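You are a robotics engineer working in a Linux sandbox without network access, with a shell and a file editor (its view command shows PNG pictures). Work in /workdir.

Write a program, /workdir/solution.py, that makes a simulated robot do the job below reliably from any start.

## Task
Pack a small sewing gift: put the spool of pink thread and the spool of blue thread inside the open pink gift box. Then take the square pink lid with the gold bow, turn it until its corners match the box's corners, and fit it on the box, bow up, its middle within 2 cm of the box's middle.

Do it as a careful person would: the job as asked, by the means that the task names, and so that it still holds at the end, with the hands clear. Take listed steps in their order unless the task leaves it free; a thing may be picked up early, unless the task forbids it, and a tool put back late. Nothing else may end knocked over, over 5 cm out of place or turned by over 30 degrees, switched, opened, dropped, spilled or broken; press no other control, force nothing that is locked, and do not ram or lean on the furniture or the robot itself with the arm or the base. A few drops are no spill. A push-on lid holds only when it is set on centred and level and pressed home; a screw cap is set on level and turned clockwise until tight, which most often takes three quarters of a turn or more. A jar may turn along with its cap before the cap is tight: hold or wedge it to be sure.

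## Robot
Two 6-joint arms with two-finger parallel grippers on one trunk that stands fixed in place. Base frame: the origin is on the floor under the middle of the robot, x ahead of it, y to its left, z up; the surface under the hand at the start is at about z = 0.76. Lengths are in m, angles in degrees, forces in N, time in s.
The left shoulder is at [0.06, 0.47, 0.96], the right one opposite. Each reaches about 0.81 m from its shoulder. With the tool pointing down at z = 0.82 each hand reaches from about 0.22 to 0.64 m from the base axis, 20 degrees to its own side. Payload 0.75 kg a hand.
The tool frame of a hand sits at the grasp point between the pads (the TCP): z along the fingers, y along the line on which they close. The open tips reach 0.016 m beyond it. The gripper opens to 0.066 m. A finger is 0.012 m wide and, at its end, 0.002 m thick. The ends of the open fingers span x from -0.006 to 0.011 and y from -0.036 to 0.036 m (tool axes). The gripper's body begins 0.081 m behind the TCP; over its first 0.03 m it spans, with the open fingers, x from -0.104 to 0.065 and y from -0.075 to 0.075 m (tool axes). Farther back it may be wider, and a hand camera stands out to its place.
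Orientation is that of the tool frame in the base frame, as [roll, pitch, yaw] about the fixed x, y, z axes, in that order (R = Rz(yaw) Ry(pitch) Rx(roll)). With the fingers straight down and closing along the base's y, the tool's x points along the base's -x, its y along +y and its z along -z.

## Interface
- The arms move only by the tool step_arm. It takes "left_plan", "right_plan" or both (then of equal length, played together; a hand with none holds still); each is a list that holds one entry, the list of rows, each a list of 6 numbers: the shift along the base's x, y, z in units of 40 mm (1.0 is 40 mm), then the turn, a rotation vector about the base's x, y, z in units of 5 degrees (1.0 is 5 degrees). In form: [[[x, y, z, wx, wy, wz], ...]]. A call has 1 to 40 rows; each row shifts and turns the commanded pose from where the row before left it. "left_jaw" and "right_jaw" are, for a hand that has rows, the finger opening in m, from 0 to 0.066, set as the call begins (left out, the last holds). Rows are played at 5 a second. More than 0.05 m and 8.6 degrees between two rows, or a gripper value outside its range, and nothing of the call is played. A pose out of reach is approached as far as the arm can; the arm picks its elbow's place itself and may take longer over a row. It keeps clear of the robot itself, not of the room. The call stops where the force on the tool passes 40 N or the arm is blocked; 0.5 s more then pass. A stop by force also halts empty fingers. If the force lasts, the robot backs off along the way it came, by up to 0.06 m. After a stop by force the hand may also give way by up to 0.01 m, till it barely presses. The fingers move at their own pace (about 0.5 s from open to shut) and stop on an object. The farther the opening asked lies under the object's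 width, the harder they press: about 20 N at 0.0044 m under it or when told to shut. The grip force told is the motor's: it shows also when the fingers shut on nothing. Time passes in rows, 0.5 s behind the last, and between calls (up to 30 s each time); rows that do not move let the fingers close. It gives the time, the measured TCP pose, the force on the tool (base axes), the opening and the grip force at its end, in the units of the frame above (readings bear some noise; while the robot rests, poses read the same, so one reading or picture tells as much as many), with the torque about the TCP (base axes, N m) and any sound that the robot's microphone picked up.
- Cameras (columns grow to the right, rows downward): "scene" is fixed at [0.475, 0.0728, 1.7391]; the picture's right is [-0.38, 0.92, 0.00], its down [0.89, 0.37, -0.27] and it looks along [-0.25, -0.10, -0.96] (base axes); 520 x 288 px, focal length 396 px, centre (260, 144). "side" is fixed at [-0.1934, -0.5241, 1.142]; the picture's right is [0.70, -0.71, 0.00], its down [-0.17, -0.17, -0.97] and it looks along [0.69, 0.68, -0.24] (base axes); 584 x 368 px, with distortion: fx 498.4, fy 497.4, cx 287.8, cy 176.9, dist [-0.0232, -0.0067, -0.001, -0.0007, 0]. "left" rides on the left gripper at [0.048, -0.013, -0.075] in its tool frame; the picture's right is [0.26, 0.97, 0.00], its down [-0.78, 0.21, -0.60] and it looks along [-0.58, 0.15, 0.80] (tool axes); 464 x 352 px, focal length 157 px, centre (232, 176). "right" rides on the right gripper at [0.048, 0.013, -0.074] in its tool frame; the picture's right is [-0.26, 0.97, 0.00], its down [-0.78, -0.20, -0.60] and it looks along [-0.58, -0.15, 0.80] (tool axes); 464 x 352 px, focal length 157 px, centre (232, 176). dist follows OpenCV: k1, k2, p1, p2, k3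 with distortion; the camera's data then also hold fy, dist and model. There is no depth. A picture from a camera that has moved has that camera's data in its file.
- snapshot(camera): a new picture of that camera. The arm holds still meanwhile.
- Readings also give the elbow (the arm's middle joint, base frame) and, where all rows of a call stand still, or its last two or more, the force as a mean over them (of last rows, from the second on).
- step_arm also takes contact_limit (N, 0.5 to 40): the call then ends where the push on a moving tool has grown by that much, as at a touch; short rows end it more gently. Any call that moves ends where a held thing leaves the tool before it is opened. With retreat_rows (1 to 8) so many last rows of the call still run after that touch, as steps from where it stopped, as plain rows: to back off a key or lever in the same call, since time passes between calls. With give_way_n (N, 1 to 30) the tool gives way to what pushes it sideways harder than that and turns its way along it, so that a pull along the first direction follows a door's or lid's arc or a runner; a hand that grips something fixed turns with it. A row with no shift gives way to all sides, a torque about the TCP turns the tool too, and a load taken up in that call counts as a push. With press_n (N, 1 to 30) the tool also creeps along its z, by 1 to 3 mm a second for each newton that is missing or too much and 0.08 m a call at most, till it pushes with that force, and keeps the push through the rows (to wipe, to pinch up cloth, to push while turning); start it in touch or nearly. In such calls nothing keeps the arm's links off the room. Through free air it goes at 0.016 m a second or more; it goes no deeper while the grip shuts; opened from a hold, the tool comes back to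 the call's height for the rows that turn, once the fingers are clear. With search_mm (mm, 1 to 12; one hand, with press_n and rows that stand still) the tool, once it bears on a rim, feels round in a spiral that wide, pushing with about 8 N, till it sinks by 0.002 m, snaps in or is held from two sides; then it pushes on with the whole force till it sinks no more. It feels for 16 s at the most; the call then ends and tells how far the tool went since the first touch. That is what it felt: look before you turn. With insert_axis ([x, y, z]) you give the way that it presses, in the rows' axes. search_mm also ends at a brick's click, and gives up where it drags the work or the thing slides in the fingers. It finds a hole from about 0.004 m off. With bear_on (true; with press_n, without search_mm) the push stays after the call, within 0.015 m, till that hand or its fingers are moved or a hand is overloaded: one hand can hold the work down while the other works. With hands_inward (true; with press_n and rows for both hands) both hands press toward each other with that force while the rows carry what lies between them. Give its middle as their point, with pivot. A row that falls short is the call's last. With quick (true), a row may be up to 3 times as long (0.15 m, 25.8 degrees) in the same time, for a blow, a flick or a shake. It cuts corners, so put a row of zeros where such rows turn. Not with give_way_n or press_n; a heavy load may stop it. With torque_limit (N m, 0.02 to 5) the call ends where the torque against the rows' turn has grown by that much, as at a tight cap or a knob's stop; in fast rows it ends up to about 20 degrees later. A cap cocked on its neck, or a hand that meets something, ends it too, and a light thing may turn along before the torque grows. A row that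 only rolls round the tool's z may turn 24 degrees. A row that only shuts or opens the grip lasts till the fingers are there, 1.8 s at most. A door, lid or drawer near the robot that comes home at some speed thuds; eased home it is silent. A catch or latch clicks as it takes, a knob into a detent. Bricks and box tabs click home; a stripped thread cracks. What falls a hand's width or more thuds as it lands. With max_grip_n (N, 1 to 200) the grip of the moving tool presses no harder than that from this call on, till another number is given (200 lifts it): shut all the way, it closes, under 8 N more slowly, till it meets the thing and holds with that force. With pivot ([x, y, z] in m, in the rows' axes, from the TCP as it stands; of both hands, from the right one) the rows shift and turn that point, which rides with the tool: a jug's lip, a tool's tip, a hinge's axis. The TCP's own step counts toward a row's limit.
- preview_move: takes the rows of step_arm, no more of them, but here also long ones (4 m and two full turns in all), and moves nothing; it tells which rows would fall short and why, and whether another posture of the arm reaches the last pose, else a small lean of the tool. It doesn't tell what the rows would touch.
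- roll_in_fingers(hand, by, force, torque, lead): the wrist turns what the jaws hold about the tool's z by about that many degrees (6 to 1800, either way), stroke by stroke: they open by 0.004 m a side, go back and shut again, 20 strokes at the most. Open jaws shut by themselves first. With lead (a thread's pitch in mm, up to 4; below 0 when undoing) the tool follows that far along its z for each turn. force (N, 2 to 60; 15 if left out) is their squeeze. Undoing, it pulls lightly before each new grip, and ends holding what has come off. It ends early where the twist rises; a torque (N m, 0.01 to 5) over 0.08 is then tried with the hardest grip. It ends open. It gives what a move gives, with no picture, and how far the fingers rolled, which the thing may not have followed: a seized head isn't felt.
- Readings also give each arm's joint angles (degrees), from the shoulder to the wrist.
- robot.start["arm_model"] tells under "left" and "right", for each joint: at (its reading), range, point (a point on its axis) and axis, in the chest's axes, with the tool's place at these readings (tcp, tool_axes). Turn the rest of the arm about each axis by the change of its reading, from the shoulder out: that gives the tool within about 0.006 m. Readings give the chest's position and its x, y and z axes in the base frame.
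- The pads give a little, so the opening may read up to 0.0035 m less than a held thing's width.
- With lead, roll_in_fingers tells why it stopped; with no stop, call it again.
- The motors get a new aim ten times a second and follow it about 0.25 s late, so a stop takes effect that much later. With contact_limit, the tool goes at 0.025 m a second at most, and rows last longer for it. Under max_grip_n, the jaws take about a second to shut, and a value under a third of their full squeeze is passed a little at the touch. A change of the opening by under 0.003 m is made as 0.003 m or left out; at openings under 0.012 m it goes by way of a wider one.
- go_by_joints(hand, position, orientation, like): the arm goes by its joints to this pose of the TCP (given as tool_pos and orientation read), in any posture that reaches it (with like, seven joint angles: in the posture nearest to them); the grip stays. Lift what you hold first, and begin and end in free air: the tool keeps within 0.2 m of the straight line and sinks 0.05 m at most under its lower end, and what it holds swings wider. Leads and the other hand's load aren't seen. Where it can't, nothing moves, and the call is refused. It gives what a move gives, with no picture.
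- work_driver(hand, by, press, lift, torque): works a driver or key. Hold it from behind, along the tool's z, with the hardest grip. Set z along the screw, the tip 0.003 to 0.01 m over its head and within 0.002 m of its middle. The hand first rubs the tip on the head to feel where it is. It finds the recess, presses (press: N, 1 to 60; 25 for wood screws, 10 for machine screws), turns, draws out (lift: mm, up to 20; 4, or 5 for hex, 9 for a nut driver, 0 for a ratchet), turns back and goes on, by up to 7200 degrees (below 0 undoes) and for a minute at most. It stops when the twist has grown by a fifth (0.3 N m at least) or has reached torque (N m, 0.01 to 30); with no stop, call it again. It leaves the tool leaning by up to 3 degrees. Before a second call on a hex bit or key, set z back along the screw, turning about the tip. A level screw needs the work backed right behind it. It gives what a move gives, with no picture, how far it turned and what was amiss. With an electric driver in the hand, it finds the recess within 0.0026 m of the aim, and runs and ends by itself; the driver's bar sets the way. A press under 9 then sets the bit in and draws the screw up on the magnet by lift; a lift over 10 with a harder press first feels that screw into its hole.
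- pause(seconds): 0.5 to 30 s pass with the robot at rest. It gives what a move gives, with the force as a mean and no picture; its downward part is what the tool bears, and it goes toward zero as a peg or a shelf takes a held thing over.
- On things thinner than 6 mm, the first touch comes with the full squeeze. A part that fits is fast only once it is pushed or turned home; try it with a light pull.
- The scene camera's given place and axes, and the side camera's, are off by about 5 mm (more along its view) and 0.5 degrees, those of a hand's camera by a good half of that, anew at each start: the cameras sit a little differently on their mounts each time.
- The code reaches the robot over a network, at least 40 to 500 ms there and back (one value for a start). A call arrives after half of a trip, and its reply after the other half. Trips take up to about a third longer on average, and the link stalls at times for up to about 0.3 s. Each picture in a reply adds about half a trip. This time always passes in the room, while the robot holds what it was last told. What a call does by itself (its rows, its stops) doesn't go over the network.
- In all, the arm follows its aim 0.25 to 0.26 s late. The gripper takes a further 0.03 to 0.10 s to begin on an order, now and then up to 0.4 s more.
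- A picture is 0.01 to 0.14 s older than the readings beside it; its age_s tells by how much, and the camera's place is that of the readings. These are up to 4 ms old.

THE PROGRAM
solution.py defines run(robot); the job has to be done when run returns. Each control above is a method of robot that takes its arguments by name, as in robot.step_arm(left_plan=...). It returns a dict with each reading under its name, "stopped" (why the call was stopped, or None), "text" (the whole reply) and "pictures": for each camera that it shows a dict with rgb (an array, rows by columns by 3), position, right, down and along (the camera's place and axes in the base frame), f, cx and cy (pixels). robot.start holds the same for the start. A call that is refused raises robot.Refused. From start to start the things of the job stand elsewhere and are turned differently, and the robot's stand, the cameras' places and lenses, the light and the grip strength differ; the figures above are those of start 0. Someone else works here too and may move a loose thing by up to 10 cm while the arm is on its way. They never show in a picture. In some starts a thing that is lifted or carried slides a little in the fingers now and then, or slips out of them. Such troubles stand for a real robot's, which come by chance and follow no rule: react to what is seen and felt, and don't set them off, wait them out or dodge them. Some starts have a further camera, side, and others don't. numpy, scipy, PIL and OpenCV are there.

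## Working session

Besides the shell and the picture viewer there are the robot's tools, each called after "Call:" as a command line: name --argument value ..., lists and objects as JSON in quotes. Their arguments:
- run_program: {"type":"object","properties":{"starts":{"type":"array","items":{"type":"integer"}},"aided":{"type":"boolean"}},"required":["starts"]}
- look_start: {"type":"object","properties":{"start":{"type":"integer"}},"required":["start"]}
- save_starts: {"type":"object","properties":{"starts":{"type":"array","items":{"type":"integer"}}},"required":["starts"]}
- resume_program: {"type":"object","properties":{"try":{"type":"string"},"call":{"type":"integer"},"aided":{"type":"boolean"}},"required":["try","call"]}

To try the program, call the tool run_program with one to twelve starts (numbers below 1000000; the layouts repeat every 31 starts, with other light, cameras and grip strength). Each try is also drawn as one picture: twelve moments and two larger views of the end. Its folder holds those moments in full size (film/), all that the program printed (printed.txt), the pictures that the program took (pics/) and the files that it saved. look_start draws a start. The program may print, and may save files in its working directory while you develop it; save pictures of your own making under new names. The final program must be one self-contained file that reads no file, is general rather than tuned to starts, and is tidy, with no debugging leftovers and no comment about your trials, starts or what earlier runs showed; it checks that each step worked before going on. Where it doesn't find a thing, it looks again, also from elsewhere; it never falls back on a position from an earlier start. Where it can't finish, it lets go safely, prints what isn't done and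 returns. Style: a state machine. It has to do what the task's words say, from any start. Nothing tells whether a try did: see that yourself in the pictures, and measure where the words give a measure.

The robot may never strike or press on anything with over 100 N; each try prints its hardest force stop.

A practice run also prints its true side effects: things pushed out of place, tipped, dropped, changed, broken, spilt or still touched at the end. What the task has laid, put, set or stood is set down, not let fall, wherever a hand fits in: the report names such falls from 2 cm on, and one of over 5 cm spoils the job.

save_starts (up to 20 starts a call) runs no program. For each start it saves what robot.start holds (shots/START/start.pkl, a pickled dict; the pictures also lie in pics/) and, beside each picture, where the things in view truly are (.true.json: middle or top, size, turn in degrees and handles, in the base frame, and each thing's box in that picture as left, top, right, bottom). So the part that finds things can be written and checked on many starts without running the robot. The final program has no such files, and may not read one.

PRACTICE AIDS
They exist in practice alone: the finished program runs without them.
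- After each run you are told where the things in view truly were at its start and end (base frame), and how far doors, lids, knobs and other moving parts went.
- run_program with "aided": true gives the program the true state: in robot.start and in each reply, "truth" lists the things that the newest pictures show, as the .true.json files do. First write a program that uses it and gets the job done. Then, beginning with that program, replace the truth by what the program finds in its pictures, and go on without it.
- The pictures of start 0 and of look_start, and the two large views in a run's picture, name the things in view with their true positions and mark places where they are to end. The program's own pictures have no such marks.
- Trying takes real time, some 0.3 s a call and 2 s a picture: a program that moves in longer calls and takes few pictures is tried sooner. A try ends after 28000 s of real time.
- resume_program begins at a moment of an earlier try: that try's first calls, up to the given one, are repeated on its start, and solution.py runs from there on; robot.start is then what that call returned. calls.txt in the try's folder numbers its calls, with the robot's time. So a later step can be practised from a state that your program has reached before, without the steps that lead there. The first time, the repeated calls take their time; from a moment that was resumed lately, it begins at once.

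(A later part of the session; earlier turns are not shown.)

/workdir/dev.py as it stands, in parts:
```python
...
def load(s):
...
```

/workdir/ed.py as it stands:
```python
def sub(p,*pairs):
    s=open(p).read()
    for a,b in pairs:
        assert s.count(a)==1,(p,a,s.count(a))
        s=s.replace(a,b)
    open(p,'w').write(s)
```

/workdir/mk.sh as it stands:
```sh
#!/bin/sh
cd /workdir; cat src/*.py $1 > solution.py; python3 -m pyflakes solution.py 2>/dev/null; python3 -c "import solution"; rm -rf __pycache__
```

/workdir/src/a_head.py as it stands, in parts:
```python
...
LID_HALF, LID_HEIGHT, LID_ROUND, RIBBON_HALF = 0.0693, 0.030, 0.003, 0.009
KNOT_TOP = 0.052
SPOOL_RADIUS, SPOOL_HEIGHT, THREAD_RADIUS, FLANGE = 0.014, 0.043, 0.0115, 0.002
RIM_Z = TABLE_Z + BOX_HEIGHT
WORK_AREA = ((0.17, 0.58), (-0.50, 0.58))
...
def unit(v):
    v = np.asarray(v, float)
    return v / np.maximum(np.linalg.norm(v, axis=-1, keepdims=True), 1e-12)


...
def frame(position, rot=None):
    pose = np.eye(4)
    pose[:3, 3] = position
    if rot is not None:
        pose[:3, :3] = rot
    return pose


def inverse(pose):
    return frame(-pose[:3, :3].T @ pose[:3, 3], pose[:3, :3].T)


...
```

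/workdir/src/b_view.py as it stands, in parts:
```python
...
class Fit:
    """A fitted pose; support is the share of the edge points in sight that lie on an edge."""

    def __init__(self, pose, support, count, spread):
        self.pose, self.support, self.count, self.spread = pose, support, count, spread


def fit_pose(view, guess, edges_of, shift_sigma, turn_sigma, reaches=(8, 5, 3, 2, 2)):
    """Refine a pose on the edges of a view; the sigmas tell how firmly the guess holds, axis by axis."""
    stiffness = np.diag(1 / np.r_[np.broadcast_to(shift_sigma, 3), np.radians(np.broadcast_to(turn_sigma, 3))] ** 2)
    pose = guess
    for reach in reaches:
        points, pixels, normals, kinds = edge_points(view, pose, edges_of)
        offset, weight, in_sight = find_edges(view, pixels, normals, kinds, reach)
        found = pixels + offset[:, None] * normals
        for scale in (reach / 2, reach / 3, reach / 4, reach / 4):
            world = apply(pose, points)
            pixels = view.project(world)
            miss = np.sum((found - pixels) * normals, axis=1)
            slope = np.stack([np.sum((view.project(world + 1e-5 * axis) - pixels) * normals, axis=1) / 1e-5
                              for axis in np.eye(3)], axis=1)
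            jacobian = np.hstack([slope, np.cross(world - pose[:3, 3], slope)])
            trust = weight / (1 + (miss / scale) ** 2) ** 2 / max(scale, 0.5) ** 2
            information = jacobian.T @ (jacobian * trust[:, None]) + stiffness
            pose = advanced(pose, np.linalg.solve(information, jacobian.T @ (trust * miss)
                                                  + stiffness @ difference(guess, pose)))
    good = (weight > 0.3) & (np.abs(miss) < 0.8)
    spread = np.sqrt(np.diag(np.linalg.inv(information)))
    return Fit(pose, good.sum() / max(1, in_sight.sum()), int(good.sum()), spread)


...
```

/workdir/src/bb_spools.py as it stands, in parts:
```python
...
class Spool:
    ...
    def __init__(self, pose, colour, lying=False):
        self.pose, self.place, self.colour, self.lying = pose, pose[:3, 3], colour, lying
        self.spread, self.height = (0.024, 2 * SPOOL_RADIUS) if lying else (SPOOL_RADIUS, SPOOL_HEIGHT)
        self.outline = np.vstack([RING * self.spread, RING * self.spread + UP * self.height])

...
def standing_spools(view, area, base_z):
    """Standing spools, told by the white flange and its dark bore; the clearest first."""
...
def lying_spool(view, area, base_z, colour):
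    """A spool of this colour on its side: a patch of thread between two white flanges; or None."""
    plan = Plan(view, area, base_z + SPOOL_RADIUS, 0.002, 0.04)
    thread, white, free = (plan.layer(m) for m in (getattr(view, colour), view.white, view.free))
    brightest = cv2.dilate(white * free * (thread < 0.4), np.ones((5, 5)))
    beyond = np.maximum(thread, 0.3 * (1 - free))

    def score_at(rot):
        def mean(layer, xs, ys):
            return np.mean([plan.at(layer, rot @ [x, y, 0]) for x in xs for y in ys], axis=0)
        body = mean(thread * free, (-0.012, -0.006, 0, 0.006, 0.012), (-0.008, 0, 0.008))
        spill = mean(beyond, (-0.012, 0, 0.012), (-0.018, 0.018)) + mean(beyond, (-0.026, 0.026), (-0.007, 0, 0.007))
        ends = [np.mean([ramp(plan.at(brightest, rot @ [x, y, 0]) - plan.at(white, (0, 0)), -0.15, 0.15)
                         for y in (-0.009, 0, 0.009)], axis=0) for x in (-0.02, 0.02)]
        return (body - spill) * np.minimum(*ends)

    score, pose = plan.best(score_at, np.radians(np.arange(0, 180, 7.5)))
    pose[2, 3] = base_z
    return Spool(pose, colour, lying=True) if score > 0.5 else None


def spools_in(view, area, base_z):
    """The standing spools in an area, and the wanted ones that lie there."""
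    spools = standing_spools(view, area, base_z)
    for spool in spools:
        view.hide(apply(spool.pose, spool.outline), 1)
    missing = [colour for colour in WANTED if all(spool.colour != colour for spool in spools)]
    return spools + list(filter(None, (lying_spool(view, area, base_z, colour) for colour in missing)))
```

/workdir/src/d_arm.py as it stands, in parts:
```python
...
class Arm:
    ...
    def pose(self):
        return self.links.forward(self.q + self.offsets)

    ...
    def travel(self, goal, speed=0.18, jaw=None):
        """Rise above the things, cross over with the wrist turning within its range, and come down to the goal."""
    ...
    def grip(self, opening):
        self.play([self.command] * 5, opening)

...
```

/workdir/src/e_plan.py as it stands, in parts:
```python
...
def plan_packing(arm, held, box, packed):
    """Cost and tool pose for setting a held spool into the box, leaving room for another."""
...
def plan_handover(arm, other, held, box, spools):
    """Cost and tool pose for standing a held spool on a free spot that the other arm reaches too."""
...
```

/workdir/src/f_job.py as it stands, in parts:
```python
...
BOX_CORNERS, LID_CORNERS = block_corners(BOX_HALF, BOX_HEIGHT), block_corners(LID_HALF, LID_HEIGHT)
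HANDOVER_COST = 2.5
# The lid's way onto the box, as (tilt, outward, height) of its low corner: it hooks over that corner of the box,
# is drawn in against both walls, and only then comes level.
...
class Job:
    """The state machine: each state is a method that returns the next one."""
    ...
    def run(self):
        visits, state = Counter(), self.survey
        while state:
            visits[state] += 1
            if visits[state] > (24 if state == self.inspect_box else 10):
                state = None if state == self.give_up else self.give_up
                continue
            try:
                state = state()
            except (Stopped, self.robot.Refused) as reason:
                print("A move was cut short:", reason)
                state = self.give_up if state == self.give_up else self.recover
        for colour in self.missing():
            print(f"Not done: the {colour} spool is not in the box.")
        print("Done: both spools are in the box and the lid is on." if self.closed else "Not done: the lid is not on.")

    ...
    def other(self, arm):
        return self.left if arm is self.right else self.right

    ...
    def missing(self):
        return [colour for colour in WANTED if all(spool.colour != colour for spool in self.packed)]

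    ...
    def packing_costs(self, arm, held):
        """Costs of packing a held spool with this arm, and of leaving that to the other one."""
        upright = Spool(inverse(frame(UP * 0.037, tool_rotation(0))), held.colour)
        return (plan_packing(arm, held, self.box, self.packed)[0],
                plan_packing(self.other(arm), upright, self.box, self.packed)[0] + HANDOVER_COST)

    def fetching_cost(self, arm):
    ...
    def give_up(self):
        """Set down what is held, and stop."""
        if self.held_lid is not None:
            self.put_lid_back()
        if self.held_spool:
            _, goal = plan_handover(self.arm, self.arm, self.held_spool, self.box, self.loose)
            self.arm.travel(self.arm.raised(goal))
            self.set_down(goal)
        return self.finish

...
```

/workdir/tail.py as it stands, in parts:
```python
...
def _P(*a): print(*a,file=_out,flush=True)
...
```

```bash
cd /workdir; cat tail.py; echo ------; cat drop.py; echo ------; cat lidonly.py; echo ------; cat t15.py; echo -----; cat ed.py; cat show2.py; ls runs; ls runs/013*
```

```text
# ---- dev instrumentation (never in the final file)
import pickle, sys, traceback
_LOG=[]; _out=None; _SHOW=['box lid','gift box','thread spool']
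def _P(*a): print(*a,file=_out,flush=True)
def _p(p): return f'({p[0,3]*1000:.1f} {p[1,3]*1000:.1f} {p[2,3]*1000:.1f} y{math.degrees(yaw_of(p)):.1f} t{math.degrees(tilt_of(p)):.1f})'
def _t(p): return f'({p[0,3]*1000:.1f} {p[1,3]*1000:.1f} {p[2,3]*1000:.1f} h{math.degrees(heading_of(p)):.0f} l{180-math.degrees(tilt_of(p)):.1f})'
def _truth(rep):
    return ' '.join(f"{t['name'].split()[-1]}{[round(c*1000) for c in t['centre']]}y{t['yaw']:.0f}t{t['tilt']}" for t in rep.get('truth',[]) if t['name'] in _SHOW and 'centre' in t)
class _Robot:
    def __init__(s,r): s.r=r; s.start=r.start; s.Refused=r.Refused; s.n=0; s.t=0
    def step_arm(s,**k):
        rep=s.r.step_arm(**k); s.n+=1; s.last=rep; s.t=rep['time_s']
        snd=[l for l in rep['text'].split('\n') if 'sound' in l.lower() or 'heard' in l.lower()]
        if rep['stopped'] or snd: _P('   !!',s.n,rep['stopped'],snd,_truth(rep))
        return rep
    def snapshot(s,**k):
        rep=s.r.snapshot(**k); s.n+=1; _P(f'  pic {s.n} {k["camera"]}',_truth(rep)); return rep
def _wrap(owner,name,after=None,before=None):
    f=getattr(owner,name) if owner else globals()[name]
    def g(*a,**k):
        if before: before(*a,**k)
        r=f(*a,**k)
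        if after: after(r,*a,**k)
        return r
    g.__name__=name
    if owner: setattr(owner,name,g)
    else: globals()[name]=g
_run=run
def run(robot):
    global _out
    _out=open('notes.txt','w'); np.set_printoptions(precision=1,suppress=True,linewidth=200); R=_Robot(robot); job=Job(R); seq=[]
    for n in 'survey inspect_box find_spool approach_spool take_spool pack_spool hand_over find_lid take_lid watch_box bring_lid seat_lid release_lid check_lid return_lid recover give_up finish'.split():
        if hasattr(Job,n): _wrap(Job,n,before=lambda s,n=n:(seq.append(n),_SHOW.__setitem__(slice(None),['box lid','gift box'] if n.endswith('lid') or n=='watch_box' else ['gift box','thread spool']),_P(f'== {n} {s.arm.side} call {R.n} t{R.t}')))
    def looked(v,a): _LOG.append(dict(n=R.n,state=seq[-1],side=a.side,rgb=v.rgb.astype('u1'),focal=v.focal,centre=v.centre,view=v,tool=a.pose,opening=a.opening,fits=[],spools=[]))
    _wrap(Arm,'look',looked)
    def fitted(f,v,g,ed,*a,**k):
        if _LOG and _LOG[-1]['view'] is v and ed in(box_edges,lid_edges):
            _LOG[-1]['fits'].append((ed.__name__,inverse(v.pose)@f.pose,f.support,f.count,inverse(v.pose)@g)); _P(f'    fit {ed.__name__[:3]} {f.support:.2f} n{f.count} {_p(f.pose)}')
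    _wrap(None,'fit_pose',fitted)
    def sp(r,v,area,z):
        _P('    spools',[f"{s.colour}{'L' if s.lying else ''}{(s.place[:2]*1000).round(1)}" for s in r])
        if _LOG and _LOG[-1]['view'] is v: _LOG[-1]['spools']=[(inverse(v.pose)@s.pose,s.colour,s.lying) for s in r]; _LOG[-1]['area']=(area,z)
    _wrap(None,'spools_in',sp)
    _wrap(Arm,'anchor',lambda r,a,*x:_P('    anchor',_p(r),'off',np.degrees(a.offsets),'mount',(a.mount-a.given_mount)[:3,3]*1000))
    _wrap(Arm,'arrive',lambda r,a,g,*x:_P('  arrive',R.n,_t(g),'miss',difference(a.pose,g)*[1e3,1e3,1e3,57,57,57],'bend',round(math.degrees(a.q[2])),'F',R.last[a.side+'_force'],a.opening))
    _J=[]
    _wrap(Arm,'play',lambda r,a,c,*x:_J.append(dict(n=R.n,side=a.side,state=seq[-1],cmd=a.links.solve(a.command),q=a.q.copy(),slack=a.slack.copy(),opening=a.opening,rows=len(c),band=a.links.dead_band(a.q),aim=getattr(a,'_aim',None))))
    _wrap(Arm,'follow',None,lambda a,path,*x:setattr(a,'_aim',path[-1].copy()))
    _wrap(Arm,'grip',lambda r,a,o:_P('  grip',R.n,o,a.opening,_t(a.pose),_truth(R.last)))
    def wl(r,j,g,*a,**k):
        if r is not None and j.quarter is not None:
            rel=inverse(rim_frames(j.box)[j.quarter])@r; _P('    rel',rel[:3,3]*1000,np.degrees(rotvec_of(rel[:3,:3])),'depths',j.lid_depths(r)*1000,'vs guess',difference(r,g)*[1e3,1e3,1e3,57,57,57],'corner',j.corner[:2],'F',R.last['left_force'])
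    _wrap(Job,'watch_lid',wl)
    try: job.run()
    except Exception: _P(traceback.format_exc()); print(traceback.format_exc()[-400:])
    print(' '.join(s[0]+s.split('_')[-1][0] if '_' in s else s[:3] for s in seq),f't{R.t}')
    for l in _LOG: v=l.pop('view'); l['pose']=v.pose; l['free']=np.packbits(v.free>.5)
    pickle.dump(_LOG,open('log.pkl','wb')); pickle.dump(_J,open('joints.pkl','wb'))
------

# ---- dev fault injection: drop spools
import random
_ps=Job.pack_spool; _dropped=set()
def _drop(s):
    c=s.held_spool.colour
    if c in _dropped: return _ps(s)
    _dropped.add(c); rng=random.Random(int(abs(s.box[1,3])*1e4)+len(_dropped)); a=s.arm
    mode=(int(abs(s.box[0,3])*1e3)+len(_dropped))%3
    p=s.box[:3,3]+([rng.uniform(-.02,.02),rng.uniform(-.02,.02),.17] if mode==0 else [rng.uniform(-.06,.02),rng.uniform(-.2,-.13),.13])
    a.travel(a.eased(frame(p,tool_rotation(a.bearing(p)+rng.uniform(-.6,.6),.55))))
    try: a.grip(.045); a.grip(0)
    except Stopped: pass
    _P('   DROPPED',mode); return s.recover
Job.pack_spool=_drop
------

Job.missing=lambda s: []
_rel=Job.release_lid; _cyc=[0]
def _again(s):
    _cyc[0]+=1
    if _cyc[0]>=4: return _rel(s)
    s.left.move(shifted(s.left.pose,UP*.05),speed=.03); s.lid_in_hand(); return s.watch_box
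Job.release_lid=_again
------
"""lying-spool scores on logged views vs truth"""
from show import *
import re,os
from multiprocessing import Pool
def job(run):
    txt=open(f'runs/{run}/notes.txt').read(); res=[]
    T={int(m[0]):[np.array(list(map(float,t))) for t in re.findall(r'spool\[(\d+), (-?\d+), (\d+)\]y(-?\d+)t(\d+)',m[1])] for m in re.findall(r'pic (\d+) \w+ (.*)',txt)}
    B={int(m[0]):tuple(map(float,m[1:])) for m in re.findall(r'pic (\d+) .*?box\[(\d+), (-?\d+), \d+\]y(-?\d+)',txt)}
    for l in loadlog(run):
        if 'area' not in l or l['opening']<.045: continue
        v=mkview(l); area,z=l['area']; inbox=z>.762
        v.free=np.unpackbits(l['free'])[:352*464].reshape(352,464).astype('f4')
        area=[(max(a[0],w[0]),min(a[1],w[1])) for a,w in zip(area,S.WORK_AREA)]
        st=S.standing_spools(v,area,z)
        for s in st: v.hide(S.apply(s.pose,s.outline),1)
        have=[c for p,c,ly in l['spools'] if not ly]+[s.colour for s in st]
        sc=[]; ob=S.Plan.best
        def best(s,*a): r=ob(s,*a); sc.append(r); return r
        S.Plan.best=best
        for i,c in enumerate(S.WANTED):
            if c in have: continue
            S.lying_spool(v,area,z,c); s,p=sc[-1]
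            ly=[t for t in T[l['n']] if t[4]>60 and t[2]>700 and (t[2]>776)==inbox and (len(T[l['n']])<3 or t is T[l['n']][i])]
            hit=[t for t in ly if S.apart(t/1000,p[:3,3])<.02]
            vis=[t for t in ly if (v.sample(v.free,v.project(t[:3]/1000+S.RING*.02))>.99).mean()>.8 and all(a[0]<q/1000<a[1] for a,q in zip(area,t))]
            if hit: t=hit[0]; res.append(('TRUE',s,f"{run}:{l['n']} {c} {'in' if inbox else ''} err {(p[:2,3]*1000-t[:2]).round(0)} yaw {np.degrees(S.wrap(S.yaw_of(p)-np.radians(t[3]),np.pi/2)):.0f} d{np.linalg.norm(t[:3]/1000-v.eye):.2f}"))
            else:
                if s>.3: res.append(('FALSE',s,f"{run}:{l['n']} {l['state']} {c} {p[:2,3]}"))
                if vis and len(T[l['n']])==3: res.append(('MISS',s,f"{run}:{l['n']} {c}"))
        S.Plan.best=ob
    return res
if __name__=='__main__':
    runs=[os.path.basename(r) for p in sys.argv[1:] for r in sorted(glob.glob('runs/'+p+'*'))]
    res=sorted(sum(Pool(2).map(job,runs),[]))
    tr=[r for r in res if r[0]=='TRUE']; print(len(tr),np.array([r[1] for r in tr]))
    for r in [r for r in res if r[0]!='TRUE'][-25:]+tr[:12]+tr[12::5]: print(r[0],f'{r[1]:.2f}',r[2])
-----
def sub(p,*pairs):
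    s=open(p).read()
    for a,b in pairs:
        assert s.count(a)==1,(p,a,s.count(a))
        s=s.replace(a,b)
    open(p,'w').write(s)
from show import *
k=float(sys.argv[2]); ims=[]
for spec in sys.argv[3:]:
    run,ns=spec.split(':'); ns=list(map(int,ns.split(',')))
    for l in loadlog(run):
        if l['n'] in ns:
            v=mkview(l); items=[]
            for name in('box_edges','lid_edges'):
                fs=[f for f in l['fits'] if f[0]==name]
                if fs: items.append((v.pose@max(fs,key=lambda f:f[2]*f[3])[1],getattr(S,name)))
            im=draw(S,v,items,k)
            for p,c,ly in l['spools']:
                w=v.pose@p; px=v.project(w[:3,3]+[0,0,.017 if ly else .043]); cv2.putText(im,(c or '?')[0]+('L' if ly else ''),tuple((px*k).astype(int)),0,.6,(0,0,255),2)
            im=im[:int(im.shape[0]*.7)]; cv2.putText(im,f"{run} {l['n']} {l['state']}",(5,15),0,.5,(0,255,255),1); ims.append(im)
grid(ims,int(sys.argv[1]))
003_start0
004_start0
004_start1
004_start2
005_start3
005_start6
005_start9
006_start3
007_start0
007_start9
008_start1
008_start10
008_start16
009_start0
009_start1
009_start16
009_start9
010_start10
010_start4
010_start5
010_start7
011_start11
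011_start12
011_start13
011_start14
011_start15
011_start17
011_start18
011_start19
011_start4
011_start8
012_start20
012_start21
012_start22
012_start23
012_start24
012_start25
012_start26
012_start27
012_start28
012_start29
012_start30
012_start33
013_start36
013_start40
013_start51
013_start58
runs/013_start36:
calls.txt
film
film.png
joints.pkl
log.pkl
notes.txt
pics
printed.txt
solution.py

runs/013_start40:
calls.txt
film
film.png
joints.pkl
log.pkl
notes.txt
pics
printed.txt
solution.py

runs/013_start51:
calls.txt
film
film.png
joints.pkl
log.pkl
notes.txt
pics
printed.txt
solution.py

runs/013_start58:
calls.txt
film
film.png
joints.pkl
log.pkl
notes.txt
pics
printed.txt
solution.py
```

```bash
cd /workdir; cat > /tmp/e1.py <<'EOF'
from ed import sub
sub('src/a_head.py',("KNOT_TOP = 0.052\n",""))
sub('src/b_view.py',
("""    def __init__(self, pose, support, count, spread):
        self.pose, self.support, self.count, self.spread = pose, support, count, spread
""","""    def __init__(self, pose, support, count):
        self.pose, self.support, self.count = pose, support, count
"""),
("""    spread = np.sqrt(np.diag(np.linalg.inv(information)))
    return Fit(pose, good.sum() / max(1, in_sight.sum()), int(good.sum()), spread)
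""","""    return Fit(pose, good.sum() / max(1, in_sight.sum()), int(good.sum()))
"""))
sub('src/bb_spools.py',
("if score > 0.5 else None","if score > 0.58 else None"),
("""    spools = standing_spools(view, area, base_z)
    for spool in spools:
""","""    area = [np.clip(span, *limits) for span, limits in zip(area, WORK_AREA)]
    spools = standing_spools(view, area, base_z)
    for spool in spools:
"""))
sub('src/f_job.py',
("HANDOVER_COST = 2.5\n","# A spool on its side may roll away when it is let go on the table, so handing that over is the last resort.\nHANDOVER_COST, LYING_HANDOVER_COST = 2.5, 25.0\nMOST_VISITS = 14\n"),
("""            visits[state] += 1
            if visits[state] > (24 if state == self.inspect_box else 10):
""","""            stage = state, len(self.missing())
            visits[stage] += 1
            if visits[stage] > MOST_VISITS:
"""),
("""        return (plan_packing(arm, held, self.box, self.packed)[0],
                plan_packing(self.other(arm), upright, self.box, self.packed)[0] + HANDOVER_COST)
""","""        extra = LYING_HANDOVER_COST if held.lying else HANDOVER_COST
        return (plan_packing(arm, held, self.box, self.packed)[0],
                plan_packing(self.other(arm), upright, self.box, self.packed)[0] + extra)
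"""),
("""        \"\"\"Set down what is held, and stop.\"\"\"
""","""        \"\"\"Set what is held down where it was taken, and stop.\"\"\"
"""),
("""            _, goal = plan_handover(self.arm, self.arm, self.held_spool, self.box, self.loose)
""","""            goal = self.spool.pose @ inverse(self.held_spool.pose)
"""))
EOF
python3 /tmp/e1.py 2>&1 || PYTHONPATH=. python3 /tmp/e1.py
cat > drop2.py <<'EOF'

# ---- dev fault injection: drop the lid
import random
Job.missing=lambda s: []
_bl=Job.bring_lid; _sl=Job.seat_lid; _gone=[]
def _let(s,mode):
    a=s.left; _gone.append(1)
    try: a.grip(.03); a.grip(0)
    except Stopped: pass
    _P('   DROPPED',mode); return s.recover
def _mode(s): return int(s.robot.start['left_tool_pos'][0]*1e4)%4
def _dropl(s):
    m=_mode(s)
    if _gone or m==3: return _bl(s)
    a=s.left; d=unit((a.pose[:3,3]-s.box[:3,3])*[1,1,0])
    p=s.box[:3,3]+d*(.17,.085,.035)[m]; p[2]=.955
    a.travel(frame(p,a.pose[:3,:3]),.12)
    return _let(s,m)
def _drops(s):
    return _sl(s) if _gone else _let(s,3)
Job.bring_lid=_dropl; Job.seat_lid=_drops
EOF
./mk.sh "tail.py drop2.py"
python3 - <<'EOF'
import pickle,glob
for d in sorted(glob.glob('/workdir/shots/*/start.pkl'),key=lambda p:int(p.split('/')[-2])):
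    s=pickle.load(open(d,'rb')); print(d.split('/')[-2],int(s['left_tool_pos'][0]*1e4)%4,end='; ')
EOF
```

```text
0 1; 1 0; 2 0; 3 1; 4 2; 5 2; 6 2; 7 2; 8 3; 9 0; 10 0; 11 1; 12 0; 13 1; 14 3; 15 2; 16 3; 17 0; 18 1; 19 0; 20 3; 21 1; 22 2; 23 1; 24 2; 25 1; 26 1; 27 3; 28 3; 29 0; 30 0; 31 3; 32 1; 33 1; 34 0; 35 3; 36 1; 37 2; 38 1; 39 1; 
```

Call:
run_program --starts '[1,3,4,8,13,15]' --aided true

```text
start 1: the program ran to its end; ended at 141 s after 69 calls; force stops 0; side effects: none; picture: runs/014_start1/film.png
truly, at the start (base frame, m): thread spool middle [0.346, -0.077, 0.781], turned -131.0 degrees; gift box top [0.387, 0.13, 0.764], turned 154.0 degrees; thread spool middle [0.322, -0.154, 0.781], turned 2.0 degrees; box lid middle [0.369, 0.44, 0.786], turned 38.0 degrees; gift box middle [0.387, 0.13, 0.808], turned 154.0 degrees; thread spool middle [0.345, -0.237, 0.781], turned -90.0 degrees; orange stitched napkin middle [0.679, 0.297, 0.775], its own corners [[0.542, 0.421, 0.775], [0.55, 0.178, 0.775], [0.799, 0.182, 0.776], [0.791, 0.425, 0.775]], 100% lying open; felt pressing board middle [0.675, 0.3, 0.768], turned -90.0 degrees; left clip lever middle [0.562, -0.252, 0.788], turned to -1.4 degrees (shut -29.0, open 20.0); binder clip middle [0.549, -0.244, 0.78], turned -123.0 degrees
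truly, at the end (base frame, m): thread spool middle [0.346, -0.077, 0.781], turned -131.0 degrees; thread spool middle [0.322, -0.154, 0.781], turned 2.0 degrees; box lid middle [0.388, 0.128, 0.857], turned -26.0 degrees; gift box middle [0.387, 0.128, 0.808], turned 154.0 degrees; thread spool middle [0.345, -0.237, 0.781], turned -90.0 degrees; right clip lever middle [0.564, -0.63, 0.788], turned to -1.3 degrees (shut -29.0, open 20.0); binder clip middle [0.552, -0.639, 0.78], turned -52.0 degrees
truly, parts that move: left clip lever turns from -29 (shut) to 20 (open) degrees: -1.4 at the start, -1.4 to -1.4 on the way, -1.4 at the end; right clip lever turns from -29 (shut) to 20 (open) degrees: -1.3 at the start, -1.3 to -1.3 on the way, -1.3 at the end
Done: both spools are in the box and the lid is on.
sur ib fl tl wb bl rec fl tl wb bl sl rl cl fin t140.7

start 3: the program ran to its end; ended at 142 s after 73 calls; force stops 0; side effects: none; picture: runs/014_start3/film.png
truly, at the start (base frame, m): thread spool middle [0.333, -0.213, 0.781], turned -62.0 degrees; gift box top [0.42, -0.011, 0.765], turned 103.0 degrees; thread spool middle [0.24, -0.083, 0.781], turned -86.0 degrees; box lid middle [0.403, 0.333, 0.786], turned 161.0 degrees; gift box middle [0.419, -0.011, 0.81], turned 103.0 degrees; thread spool middle [0.345, -0.275, 0.781], turned -90.0 degrees; left clip lever middle [0.562, -0.252, 0.788], turned to -1.4 degrees (shut -29.0, open 20.0); binder clip middle [0.549, -0.244, 0.78], turned -123.0 degrees
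truly, at the end (base frame, m): thread spool middle [0.333, -0.213, 0.781], turned -62.0 degrees; thread spool middle [0.24, -0.083, 0.781], turned -86.0 degrees; box lid middle [0.422, -0.015, 0.858], turned 102.0 degrees; gift box middle [0.422, -0.013, 0.81], turned 102.0 degrees; thread spool middle [0.345, -0.275, 0.781], turned -90.0 degrees; right clip lever middle [0.564, -0.63, 0.788], turned to -1.3 degrees (shut -29.0, open 20.0); binder clip middle [0.552, -0.639, 0.78], turned -52.0 degrees
truly, parts that move: left clip lever turns from -29 (shut) to 20 (open) degrees: -1.4 at the start, -1.4 to -1.4 on the way, -1.4 at the end; right clip lever turns from -29 (shut) to 20 (open) degrees: -1.3 at the start, -1.3 to -1.3 on the way, -1.3 at the end
Done: both spools are in the box and the lid is on.
sur ib fl tl wb bl rec fl tl wb bl sl rl cl fin t142.3

start 4: the program ran to its end; ended at 147 s after 70 calls; force stops 0; side effects: none; picture: runs/014_start4/film.png
truly, at the start (base frame, m): thread spool middle [0.46, -0.303, 0.781], turned -179.0 degrees; gift box top [0.398, 0.017, 0.764], turned -165.0 degrees; thread spool middle [0.401, -0.133, 0.781], turned -106.0 degrees; box lid middle [0.414, 0.278, 0.786], turned -1.0 degrees; gift box middle [0.398, 0.017, 0.808], turned -165.0 degrees; thread spool middle [0.345, -0.33, 0.781], turned -90.0 degrees; left clip lever middle [0.562, -0.252, 0.788], turned to -1.4 degrees (shut -29.0, open 20.0); binder clip middle [0.549, -0.244, 0.78], turned -123.0 degrees
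truly, at the end (base frame, m): thread spool middle [0.46, -0.303, 0.781], turned -179.0 degrees; thread spool middle [0.401, -0.133, 0.781], turned -106.0 degrees; box lid middle [0.401, 0.017, 0.857], turned -73.0 degrees; gift box middle [0.401, 0.018, 0.808], turned -164.0 degrees; thread spool middle [0.345, -0.33, 0.781], turned -90.0 degrees; right clip lever middle [0.564, -0.63, 0.788], turned to -1.3 degrees (shut -29.0, open 20.0); binder clip middle [0.552, -0.639, 0.78], turned -52.0 degrees
truly, parts that move: left clip lever turns from -29 (shut) to 20 (open) degrees: -1.4 at the start, -1.4 to -1.4 on the way, -1.4 at the end; right clip lever turns from -29 (shut) to 20 (open) degrees: -1.3 at the start, -1.3 to -1.3 on the way, -1.3 at the end
Done: both spools are in the box and the lid is on.
sur ib fl tl wb bl rec fl tl wb bl sl rl cl fin t146.4

start 8: the program ran to its end; ended at 146 s after 74 calls; force stops 0; side effects: none; picture: runs/014_start8/film.png
truly, at the start (base frame, m): thread spool middle [0.426, -0.303, 0.781], turned -26.0 degrees; gift box top [0.303, -0.058, 0.764], turned -105.0 degrees; thread spool middle [0.28, -0.279, 0.781], turned -21.0 degrees; box lid middle [0.359, 0.345, 0.786], turned 23.0 degrees; gift box middle [0.303, -0.058, 0.808], turned -105.0 degrees; thread spool middle [0.345, -0.302, 0.781], turned -90.0 degrees; orange stitched napkin middle [0.679, 0.197, 0.775], its own corners [[0.542, 0.321, 0.775], [0.55, 0.078, 0.775], [0.799, 0.082, 0.776], [0.791, 0.325, 0.775]], 100% lying open; felt pressing board middle [0.675, 0.2, 0.768], turned -90.0 degrees; left clip lever middle [0.562, -0.352, 0.788], turned to -1.4 degrees (shut -29.0, open 20.0)
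truly, at the end (base frame, m): thread spool middle [0.426, -0.303, 0.781], turned -26.0 degrees; thread spool middle [0.28, -0.279, 0.781], turned -21.0 degrees; box lid middle [0.303, -0.063, 0.857], turned -104.0 degrees; gift box middle [0.304, -0.062, 0.808], turned -104.0 degrees; thread spool middle [0.345, -0.302, 0.781], turned -90.0 degrees; left clip lever middle [0.562, -0.352, 0.788], turned to -1.4 degrees (shut -29.0, open 20.0); binder clip middle [0.549, -0.344, 0.78], turned -123.0 degrees
truly, parts that move: left clip lever turns from -29 (shut) to 20 (open) degrees: -1.4 at the start, -1.4 to -1.4 on the way, -1.4 at the end
Done: both spools are in the box and the lid is on.
sur ib fl tl wb bl sl rec fl tl wb bl sl rl cl fin t146.2

start 13: the program ran to its end; ended at 306 s after 126 calls; force stops 0; side effects: gift box lid was dropped, not set down; picture: runs/014_start13/film.png
truly, at the start (base frame, m): thread spool middle [0.436, -0.157, 0.781], turned 159.0 degrees; gift box top [0.29, -0.046, 0.764], turned -96.0 degrees; thread spool middle [0.323, -0.31, 0.781], turned 79.0 degrees; box lid middle [0.302, 0.256, 0.786], turned -102.0 degrees; gift box middle [0.29, -0.046, 0.808], turned -96.0 degrees; thread spool middle [0.345, -0.354, 0.781], turned -90.0 degrees; left clip lever middle [0.562, -0.352, 0.788], turned to -1.4 degrees (shut -29.0, open 20.0); binder clip middle [0.549, -0.344, 0.78], turned -123.0 degrees; ink pencil middle [0.687, -0.233, 0.768], turned -90.0 degrees; ink pencil middle [0.687, -0.202, 0.768], turned -90.0 degrees; ink pencil middle [0.688, -0.223, 0.768], turned -90.0 degrees; ink pencil middle [0.688, -0.191, 0.768], turned -90.0 degrees; ink pencil middle [0.69, -0.212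, 0.768], turned -90.0 degrees; ink pencil middle [0.687, -0.17, 0.768], turned -90.0 degrees; ink pencil middle [0.69, -0.18, 0.768], turned -90.0 degrees; ink pencil middle [0.688, -0.159, 0.768], turned -90.0 degrees
truly, at the end (base frame, m): thread spool middle [0.436, -0.157, 0.781], turned 159.0 degrees; gift box top [0.29, -0.046, 0.764], turned -96.0 degrees; thread spool middle [0.323, -0.31, 0.781], turned 79.0 degrees; box lid middle [0.331, 0.191, 0.786], turned 76.0 degrees; gift box middle [0.29, -0.046, 0.808], turned -96.0 degrees; thread spool middle [0.345, -0.354, 0.781], turned -90.0 degrees; left clip lever middle [0.562, -0.352, 0.788], turned to -1.4 degrees (shut -29.0, open 20.0); binder clip middle [0.549, -0.344, 0.78], turned -123.0 degrees
truly, parts that move: left clip lever turns from -29 (shut) to 20 (open) degrees: -1.4 at the start, -1.4 to -1.4 on the way, -1.4 at the end
Not done: the lid is not on.
sur ib fl tl wb bl rec fl tl fl tl fl tl fl tl fl tl fl tl fl tl fl tl fl tl fl tl fl tl fl tl fl tl gu fin t305.7

start 15: the program ran to its end; ended at 146 s after 76 calls; force stops 0; side effects: none; picture: runs/014_start15/film.png
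truly, at the start (base frame, m): thread spool middle [0.426, -0.259, 0.781], turned 104.0 degrees; gift box top [0.396, -0.015, 0.764], turned 101.0 degrees; thread spool middle [0.286, -0.283, 0.781], turned -57.0 degrees; box lid middle [0.351, 0.316, 0.786], turned 111.0 degrees; gift box middle [0.396, -0.015, 0.808], turned 101.0 degrees; thread spool middle [0.345, -0.288, 0.781], turned -90.0 degrees; left clip lever middle [0.562, -0.252, 0.788], turned to -1.4 degrees (shut -29.0, open 20.0); binder clip middle [0.549, -0.244, 0.78], turned -123.0 degrees; napkin box lid middle [0.7, -0.306, 0.808], turned to -0.0 degrees (shut 0.0, open 150.0)
truly, at the end (base frame, m): thread spool middle [0.426, -0.259, 0.781], turned 104.0 degrees; thread spool middle [0.286, -0.283, 0.781], turned -57.0 degrees; box lid middle [0.402, -0.032, 0.857], turned -82.0 degrees; gift box middle [0.402, -0.031, 0.808], turned 98.0 degrees; thread spool middle [0.345, -0.288, 0.781], turned -90.0 degrees; right clip lever middle [0.564, -0.63, 0.788], turned to -1.3 degrees (shut -29.0, open 20.0); binder clip middle [0.552, -0.639, 0.78], turned -52.0 degrees
truly, parts that move: left clip lever turns from -29 (shut) to 20 (open) degrees: -1.4 at the start, -1.4 to -1.4 on the way, -1.4 at the end; napkin box lid turns from 0 (shut) to 150 (open) degrees: -0 at the start, -0 to -0 on the way, -0 at the end; right clip lever turns from -29 (shut) to 20 (open) degrees: -1.3 at the start, -1.3 to -1.3 on the way, -1.3 at the end
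Done: both spools are in the box and the lid is on.
sur ib fl tl tl wb bl rec fl tl wb bl sl rl cl fin t146.1
```

```bash
cd /workdir; grep -n "DROPPED" runs/014_start13/notes.txt; awk '/DROPPED/{f=1} f' runs/014_start13/notes.txt | cut -c1-220 | head -90
```

```text
49:   DROPPED 1
   DROPPED 1
== recover left call 31 t67.5
  grip 33 0.066 0.0659 (297.0 35.2 949.2 h-101 l15.9) spool[436, -157, 781]y159t0 spool[323, -310, 781]y79t0 box[290, -46, 808]y-96t0 spool[345, -354, 781]y-90t0
== find_lid left call 33 t71.0
  pic 36 scene lid[331, 191, 786]y76t180 box[290, -46, 808]y-96t0
  pic 38 left lid[331, 191, 786]y76t180 box[290, -46, 808]y-96t0
    fit lid 0.75 n114 (334.5 196.6 785.9 y75.5 t0.3)
    fit lid 0.75 n114 (334.5 196.6 785.9 y75.5 t0.3)
    fit lid 0.75 n114 (334.5 196.6 785.9 y75.5 t0.3)
    fit lid 0.38 n57 (312.9 214.9 837.7 y165.5 t0.3)
    anchor (334.5 196.6 785.9 y75.5 t0.3) off [-1.5  0.2  0.4  5.6 -1.3  0.3] mount [-4.   2.9  2.1]
== take_lid left call 38 t87.7
  pic 41 left lid[331, 191, 786]y76t180 box[290, -46, 808]y-96t0
    fit lid 0.54 n79 (334.4 196.0 784.1 y75.6 t0.3)
    fit lid 0.34 n56 (340.4 174.2 765.3 y76.5 t1.3)
    fit lid 0.42 n55 (329.9 211.1 797.6 y166.0 t0.4)
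    fit lid 0.37 n41 (285.9 108.5 834.3 y96.3 t3.7)
    fit lid 0.36 n57 (346.1 172.1 758.9 y69.9 t11.2)
    fit lid 0.36 n57 (345.7 171.9 759.0 y70.4 t10.2)
    fit lid 0.31 n53 (338.2 170.7 766.6 y80.1 t8.5)
    fit lid 0.30 n50 (331.5 172.9 778.0 y85.3 t19.3)
    fit lid 0.44 n55 (333.9 213.6 795.9 y159.7 t11.6)
    fit lid 0.53 n79 (334.4 196.0 784.1 y165.6 t0.3)
    fit lid 0.53 n79 (334.4 196.0 784.1 y165.6 t0.3)
    fit lid 0.53 n79 (334.4 196.0 784.1 y165.6 t0.3)
    fit lid 0.10 n13 (280.1 115.0 840.7 y95.7 t19.5)
    fit lid 0.26 n37 (285.0 118.6 821.2 y96.7 t19.6)
    fit lid 0.36 n40 (285.8 107.5 835.3 y96.4 t4.4)
    fit lid 0.41 n44 (286.5 105.4 852.5 y95.5 t18.6)
    fit lid 0.23 n42 (369.3 178.1 761.1 y77.5 t37.2)
    fit lid 0.18 n30 (345.6 174.4 761.9 y76.9 t38.6)
    fit lid 0.15 n25 (347.3 169.1 762.8 y76.3 t40.1)
    fit lid 0.16 n27 (340.8 173.1 764.6 y97.6 t34.9)
    fit lid 0.19 n23 (337.2 206.6 791.4 y165.9 t39.7)
    fit lid 0.39 n41 (332.9 222.2 807.2 y165.8 t38.0)
    fit lid 0.14 n27 (344.2 215.5 794.2 y150.2 t35.3)
    fit lid 0.11 n17 (335.5 208.9 798.4 y165.4 t40.2)
    fit lid 0.05 n7 (284.0 113.5 844.0 y95.2 t40.0)
    fit lid 0.11 n15 (286.0 117.5 836.5 y96.8 t41.0)
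    fit lid 0.05 n6 (287.0 127.7 854.2 y114.1 t32.3)
    fit lid 0.07 n6 (276.3 118.7 833.4 y103.8 t40.1)
== find_lid left call 41 t93.6
  pic 43 scene lid[331, 191, 786]y76t180 box[290, -46, 808]y-96t0
  pic 45 left lid[331, 191, 786]y76t180 box[290, -46, 808]y-96t0
    fit lid 0.77 n115 (334.4 196.4 785.9 y165.5 t0.3)
    fit lid 0.75 n115 (334.4 196.4 785.9 y75.5 t0.3)
    fit lid 0.75 n115 (334.4 196.4 785.9 y75.5 t0.3)
    fit lid 0.38 n57 (312.9 214.7 837.6 y165.5 t0.4)
    anchor (334.4 196.4 785.9 y165.5 t0.3) off [-1.5  0.2  0.4  5.6 -1.3  0.3] mount [-4.   2.9  2.1]
== take_lid left call 45 t107.0
  pic 48 left lid[331, 191, 786]y76t180 box[290, -46, 808]y-96t0
    fit lid 0.58 n84 (334.6 198.3 783.9 y165.6 t0.6)
    fit lid 0.33 n55 (358.6 206.0 762.3 y165.6 t0.2)
    fit lid 0.33 n52 (312.7 192.9 802.0 y164.2 t2.3)
    fit lid 0.40 n36 (273.1 180.7 837.1 y164.2 t2.4)
    fit lid 0.37 n57 (355.8 210.5 760.8 y158.7 t12.3)
    fit lid 0.36 n57 (356.0 210.1 760.8 y159.3 t11.2)
    fit lid 0.58 n84 (334.6 198.3 783.9 y165.6 t0.6)
    fit lid 0.30 n50 (360.1 198.0 772.5 y173.9 t16.6)
    fit lid 0.36 n53 (310.3 197.6 800.9 y157.3 t14.7)
    fit lid 0.35 n53 (310.4 197.3 800.9 y157.7 t14.0)
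    fit lid 0.34 n52 (314.7 190.6 803.5 y167.7 t4.4)
    fit lid 0.35 n53 (319.1 186.7 807.0 y172.8 t14.4)
    fit lid 0.46 n37 (270.7 185.4 836.2 y157.2 t14.9)
    fit lid 0.46 n36 (270.8 185.1 836.1 y157.7 t14.0)
    fit lid 0.18 n16 (270.3 182.0 834.5 y164.8 t15.4)
    fit lid 0.25 n38 (279.3 174.4 842.4 y172.8 t14.4)
    fit lid 0.01 n2 (355.5 205.3 759.4 y166.4 t40.1)
    fit lid 0.18 n30 (356.6 207.1 760.7 y165.6 t39.5)
    fit lid 0.14 n24 (359.3 210.0 765.3 y165.6 t40.1)
    fit lid 0.03 n4 (359.9 195.7 762.3 y166.8 t40.7)
    fit lid 0.47 n65 (309.7 210.0 802.6 y145.3 t33.5)
    fit lid 0.16 n21 (312.0 189.2 799.4 y163.4 t39.9)
    fit lid 0.31 n46 (311.2 195.2 807.8 y165.5 t39.2)
    fit lid 0.14 n28 (312.6 207.2 791.5 y147.9 t37.0)
    fit lid 0.01 n1 (276.1 183.6 840.0 y157.7 t40.1)
    fit lid 0.28 n11 (271.5 181.6 836.1 y163.2 t38.8)
    fit lid 0.13 n13 (273.2 185.4 838.9 y164.8 t40.1)
    fit lid 0.01 n2 (271.3 186.7 836.8 y157.1 t40.5)
== find_lid left call 48 t112.5
  pic 50 scene lid[331, 191, 786]y76t180 box[290, -46, 808]y-96t0
  pic 52 left lid[331, 191, 786]y76t180 box[290, -46, 808]y-96t0
    fit lid 0.35 n55 (309.4 190.6 834.1 y75.5 t0.1)
    fit lid 0.76 n113 (334.5 196.5 786.1 y165.5 t0.3)
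    fit lid 0.74 n113 (334.5 196.5 786.1 y75.5 t0.3)
    fit lid 0.41 n58 (314.2 215.0 837.0 y75.5 t0.3)
    anchor (334.5 196.5 786.1 y165.5 t0.3) off [-1.5  0.2  0.4  5.6 -1.3  0.3] mount [-4.   2.9  2.1]
== take_lid left call 52 t123.5
  pic 55 left lid[331, 191, 786]y76t180 box[290, -46, 808]y-96t0
    fit lid 0.59 n87 (334.3 198.4 784.0 y165.6 t0.6)
```

View /workdir/runs/014_start13/film.png

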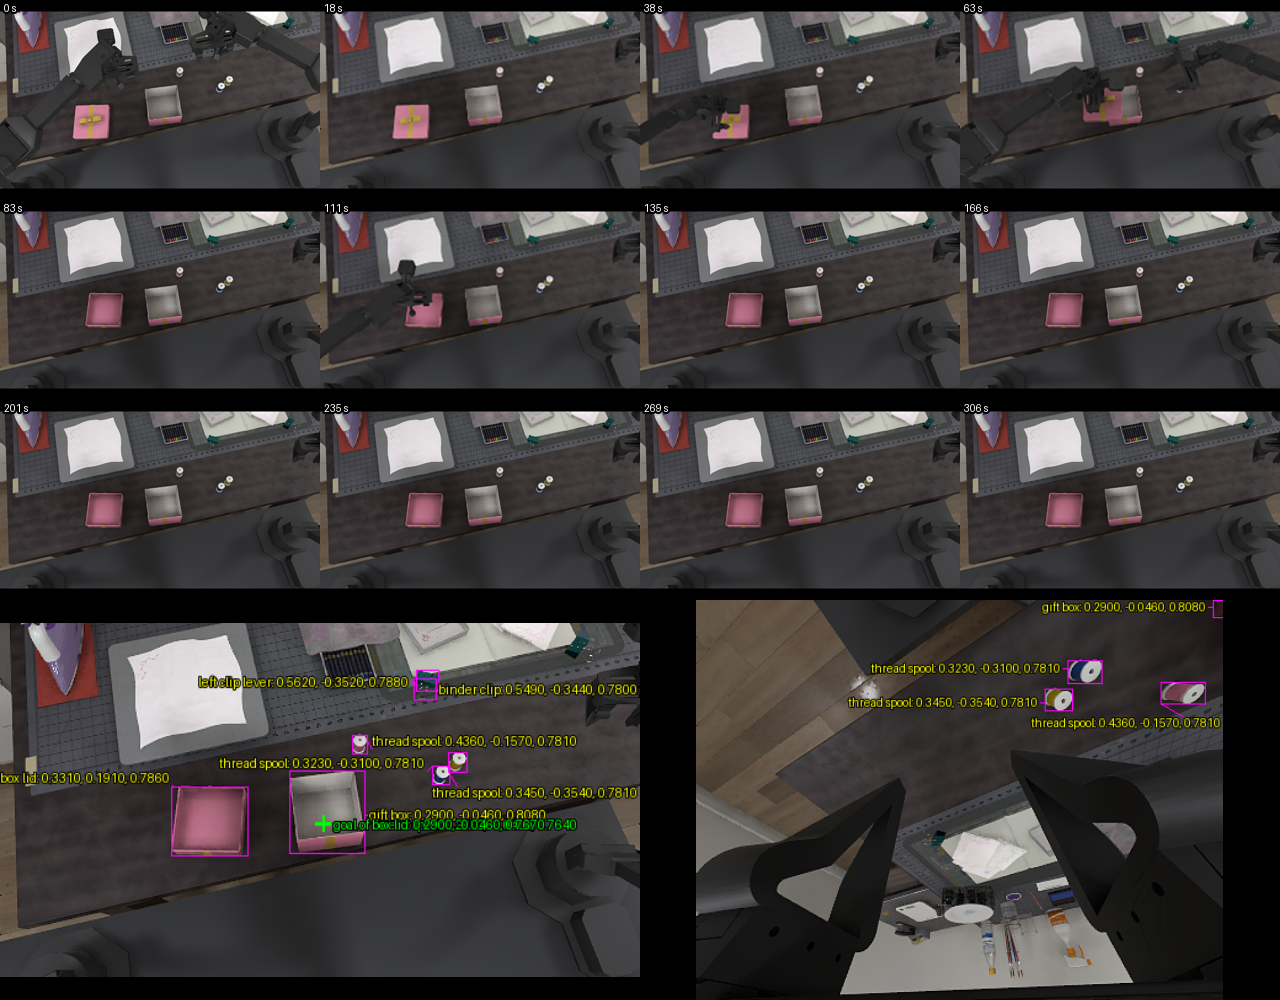

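```bash
cd /workdir; ./mk.sh "tail.py drop.py"; grep -n "!!" runs/010_start7/notes.txt runs/011_start12/notes.txt | cut -c1-330
```

```text
runs/010_start7/notes.txt:142:   !! 106 stopped in row 5 (left hand): the held thing left the tool; the commanded pose is now the measured one [] lid[351, 288, 786]y164t0 box[365, 62, 808]y-87t0
runs/011_start12/notes.txt:119:   !! 88 stopped in row 5 (left hand): the held thing left the tool; the commanded pose is now the measured one [] lid[272, 428, 786]y83t0 box[275, 91, 808]y-161t0
runs/011_start12/notes.txt:141:   !! 102 stopped in row 5 (left hand): the held thing left the tool; the commanded pose is now the measured one [] lid[272, 431, 786]y76t0 box[275, 91, 808]y-161t0
```

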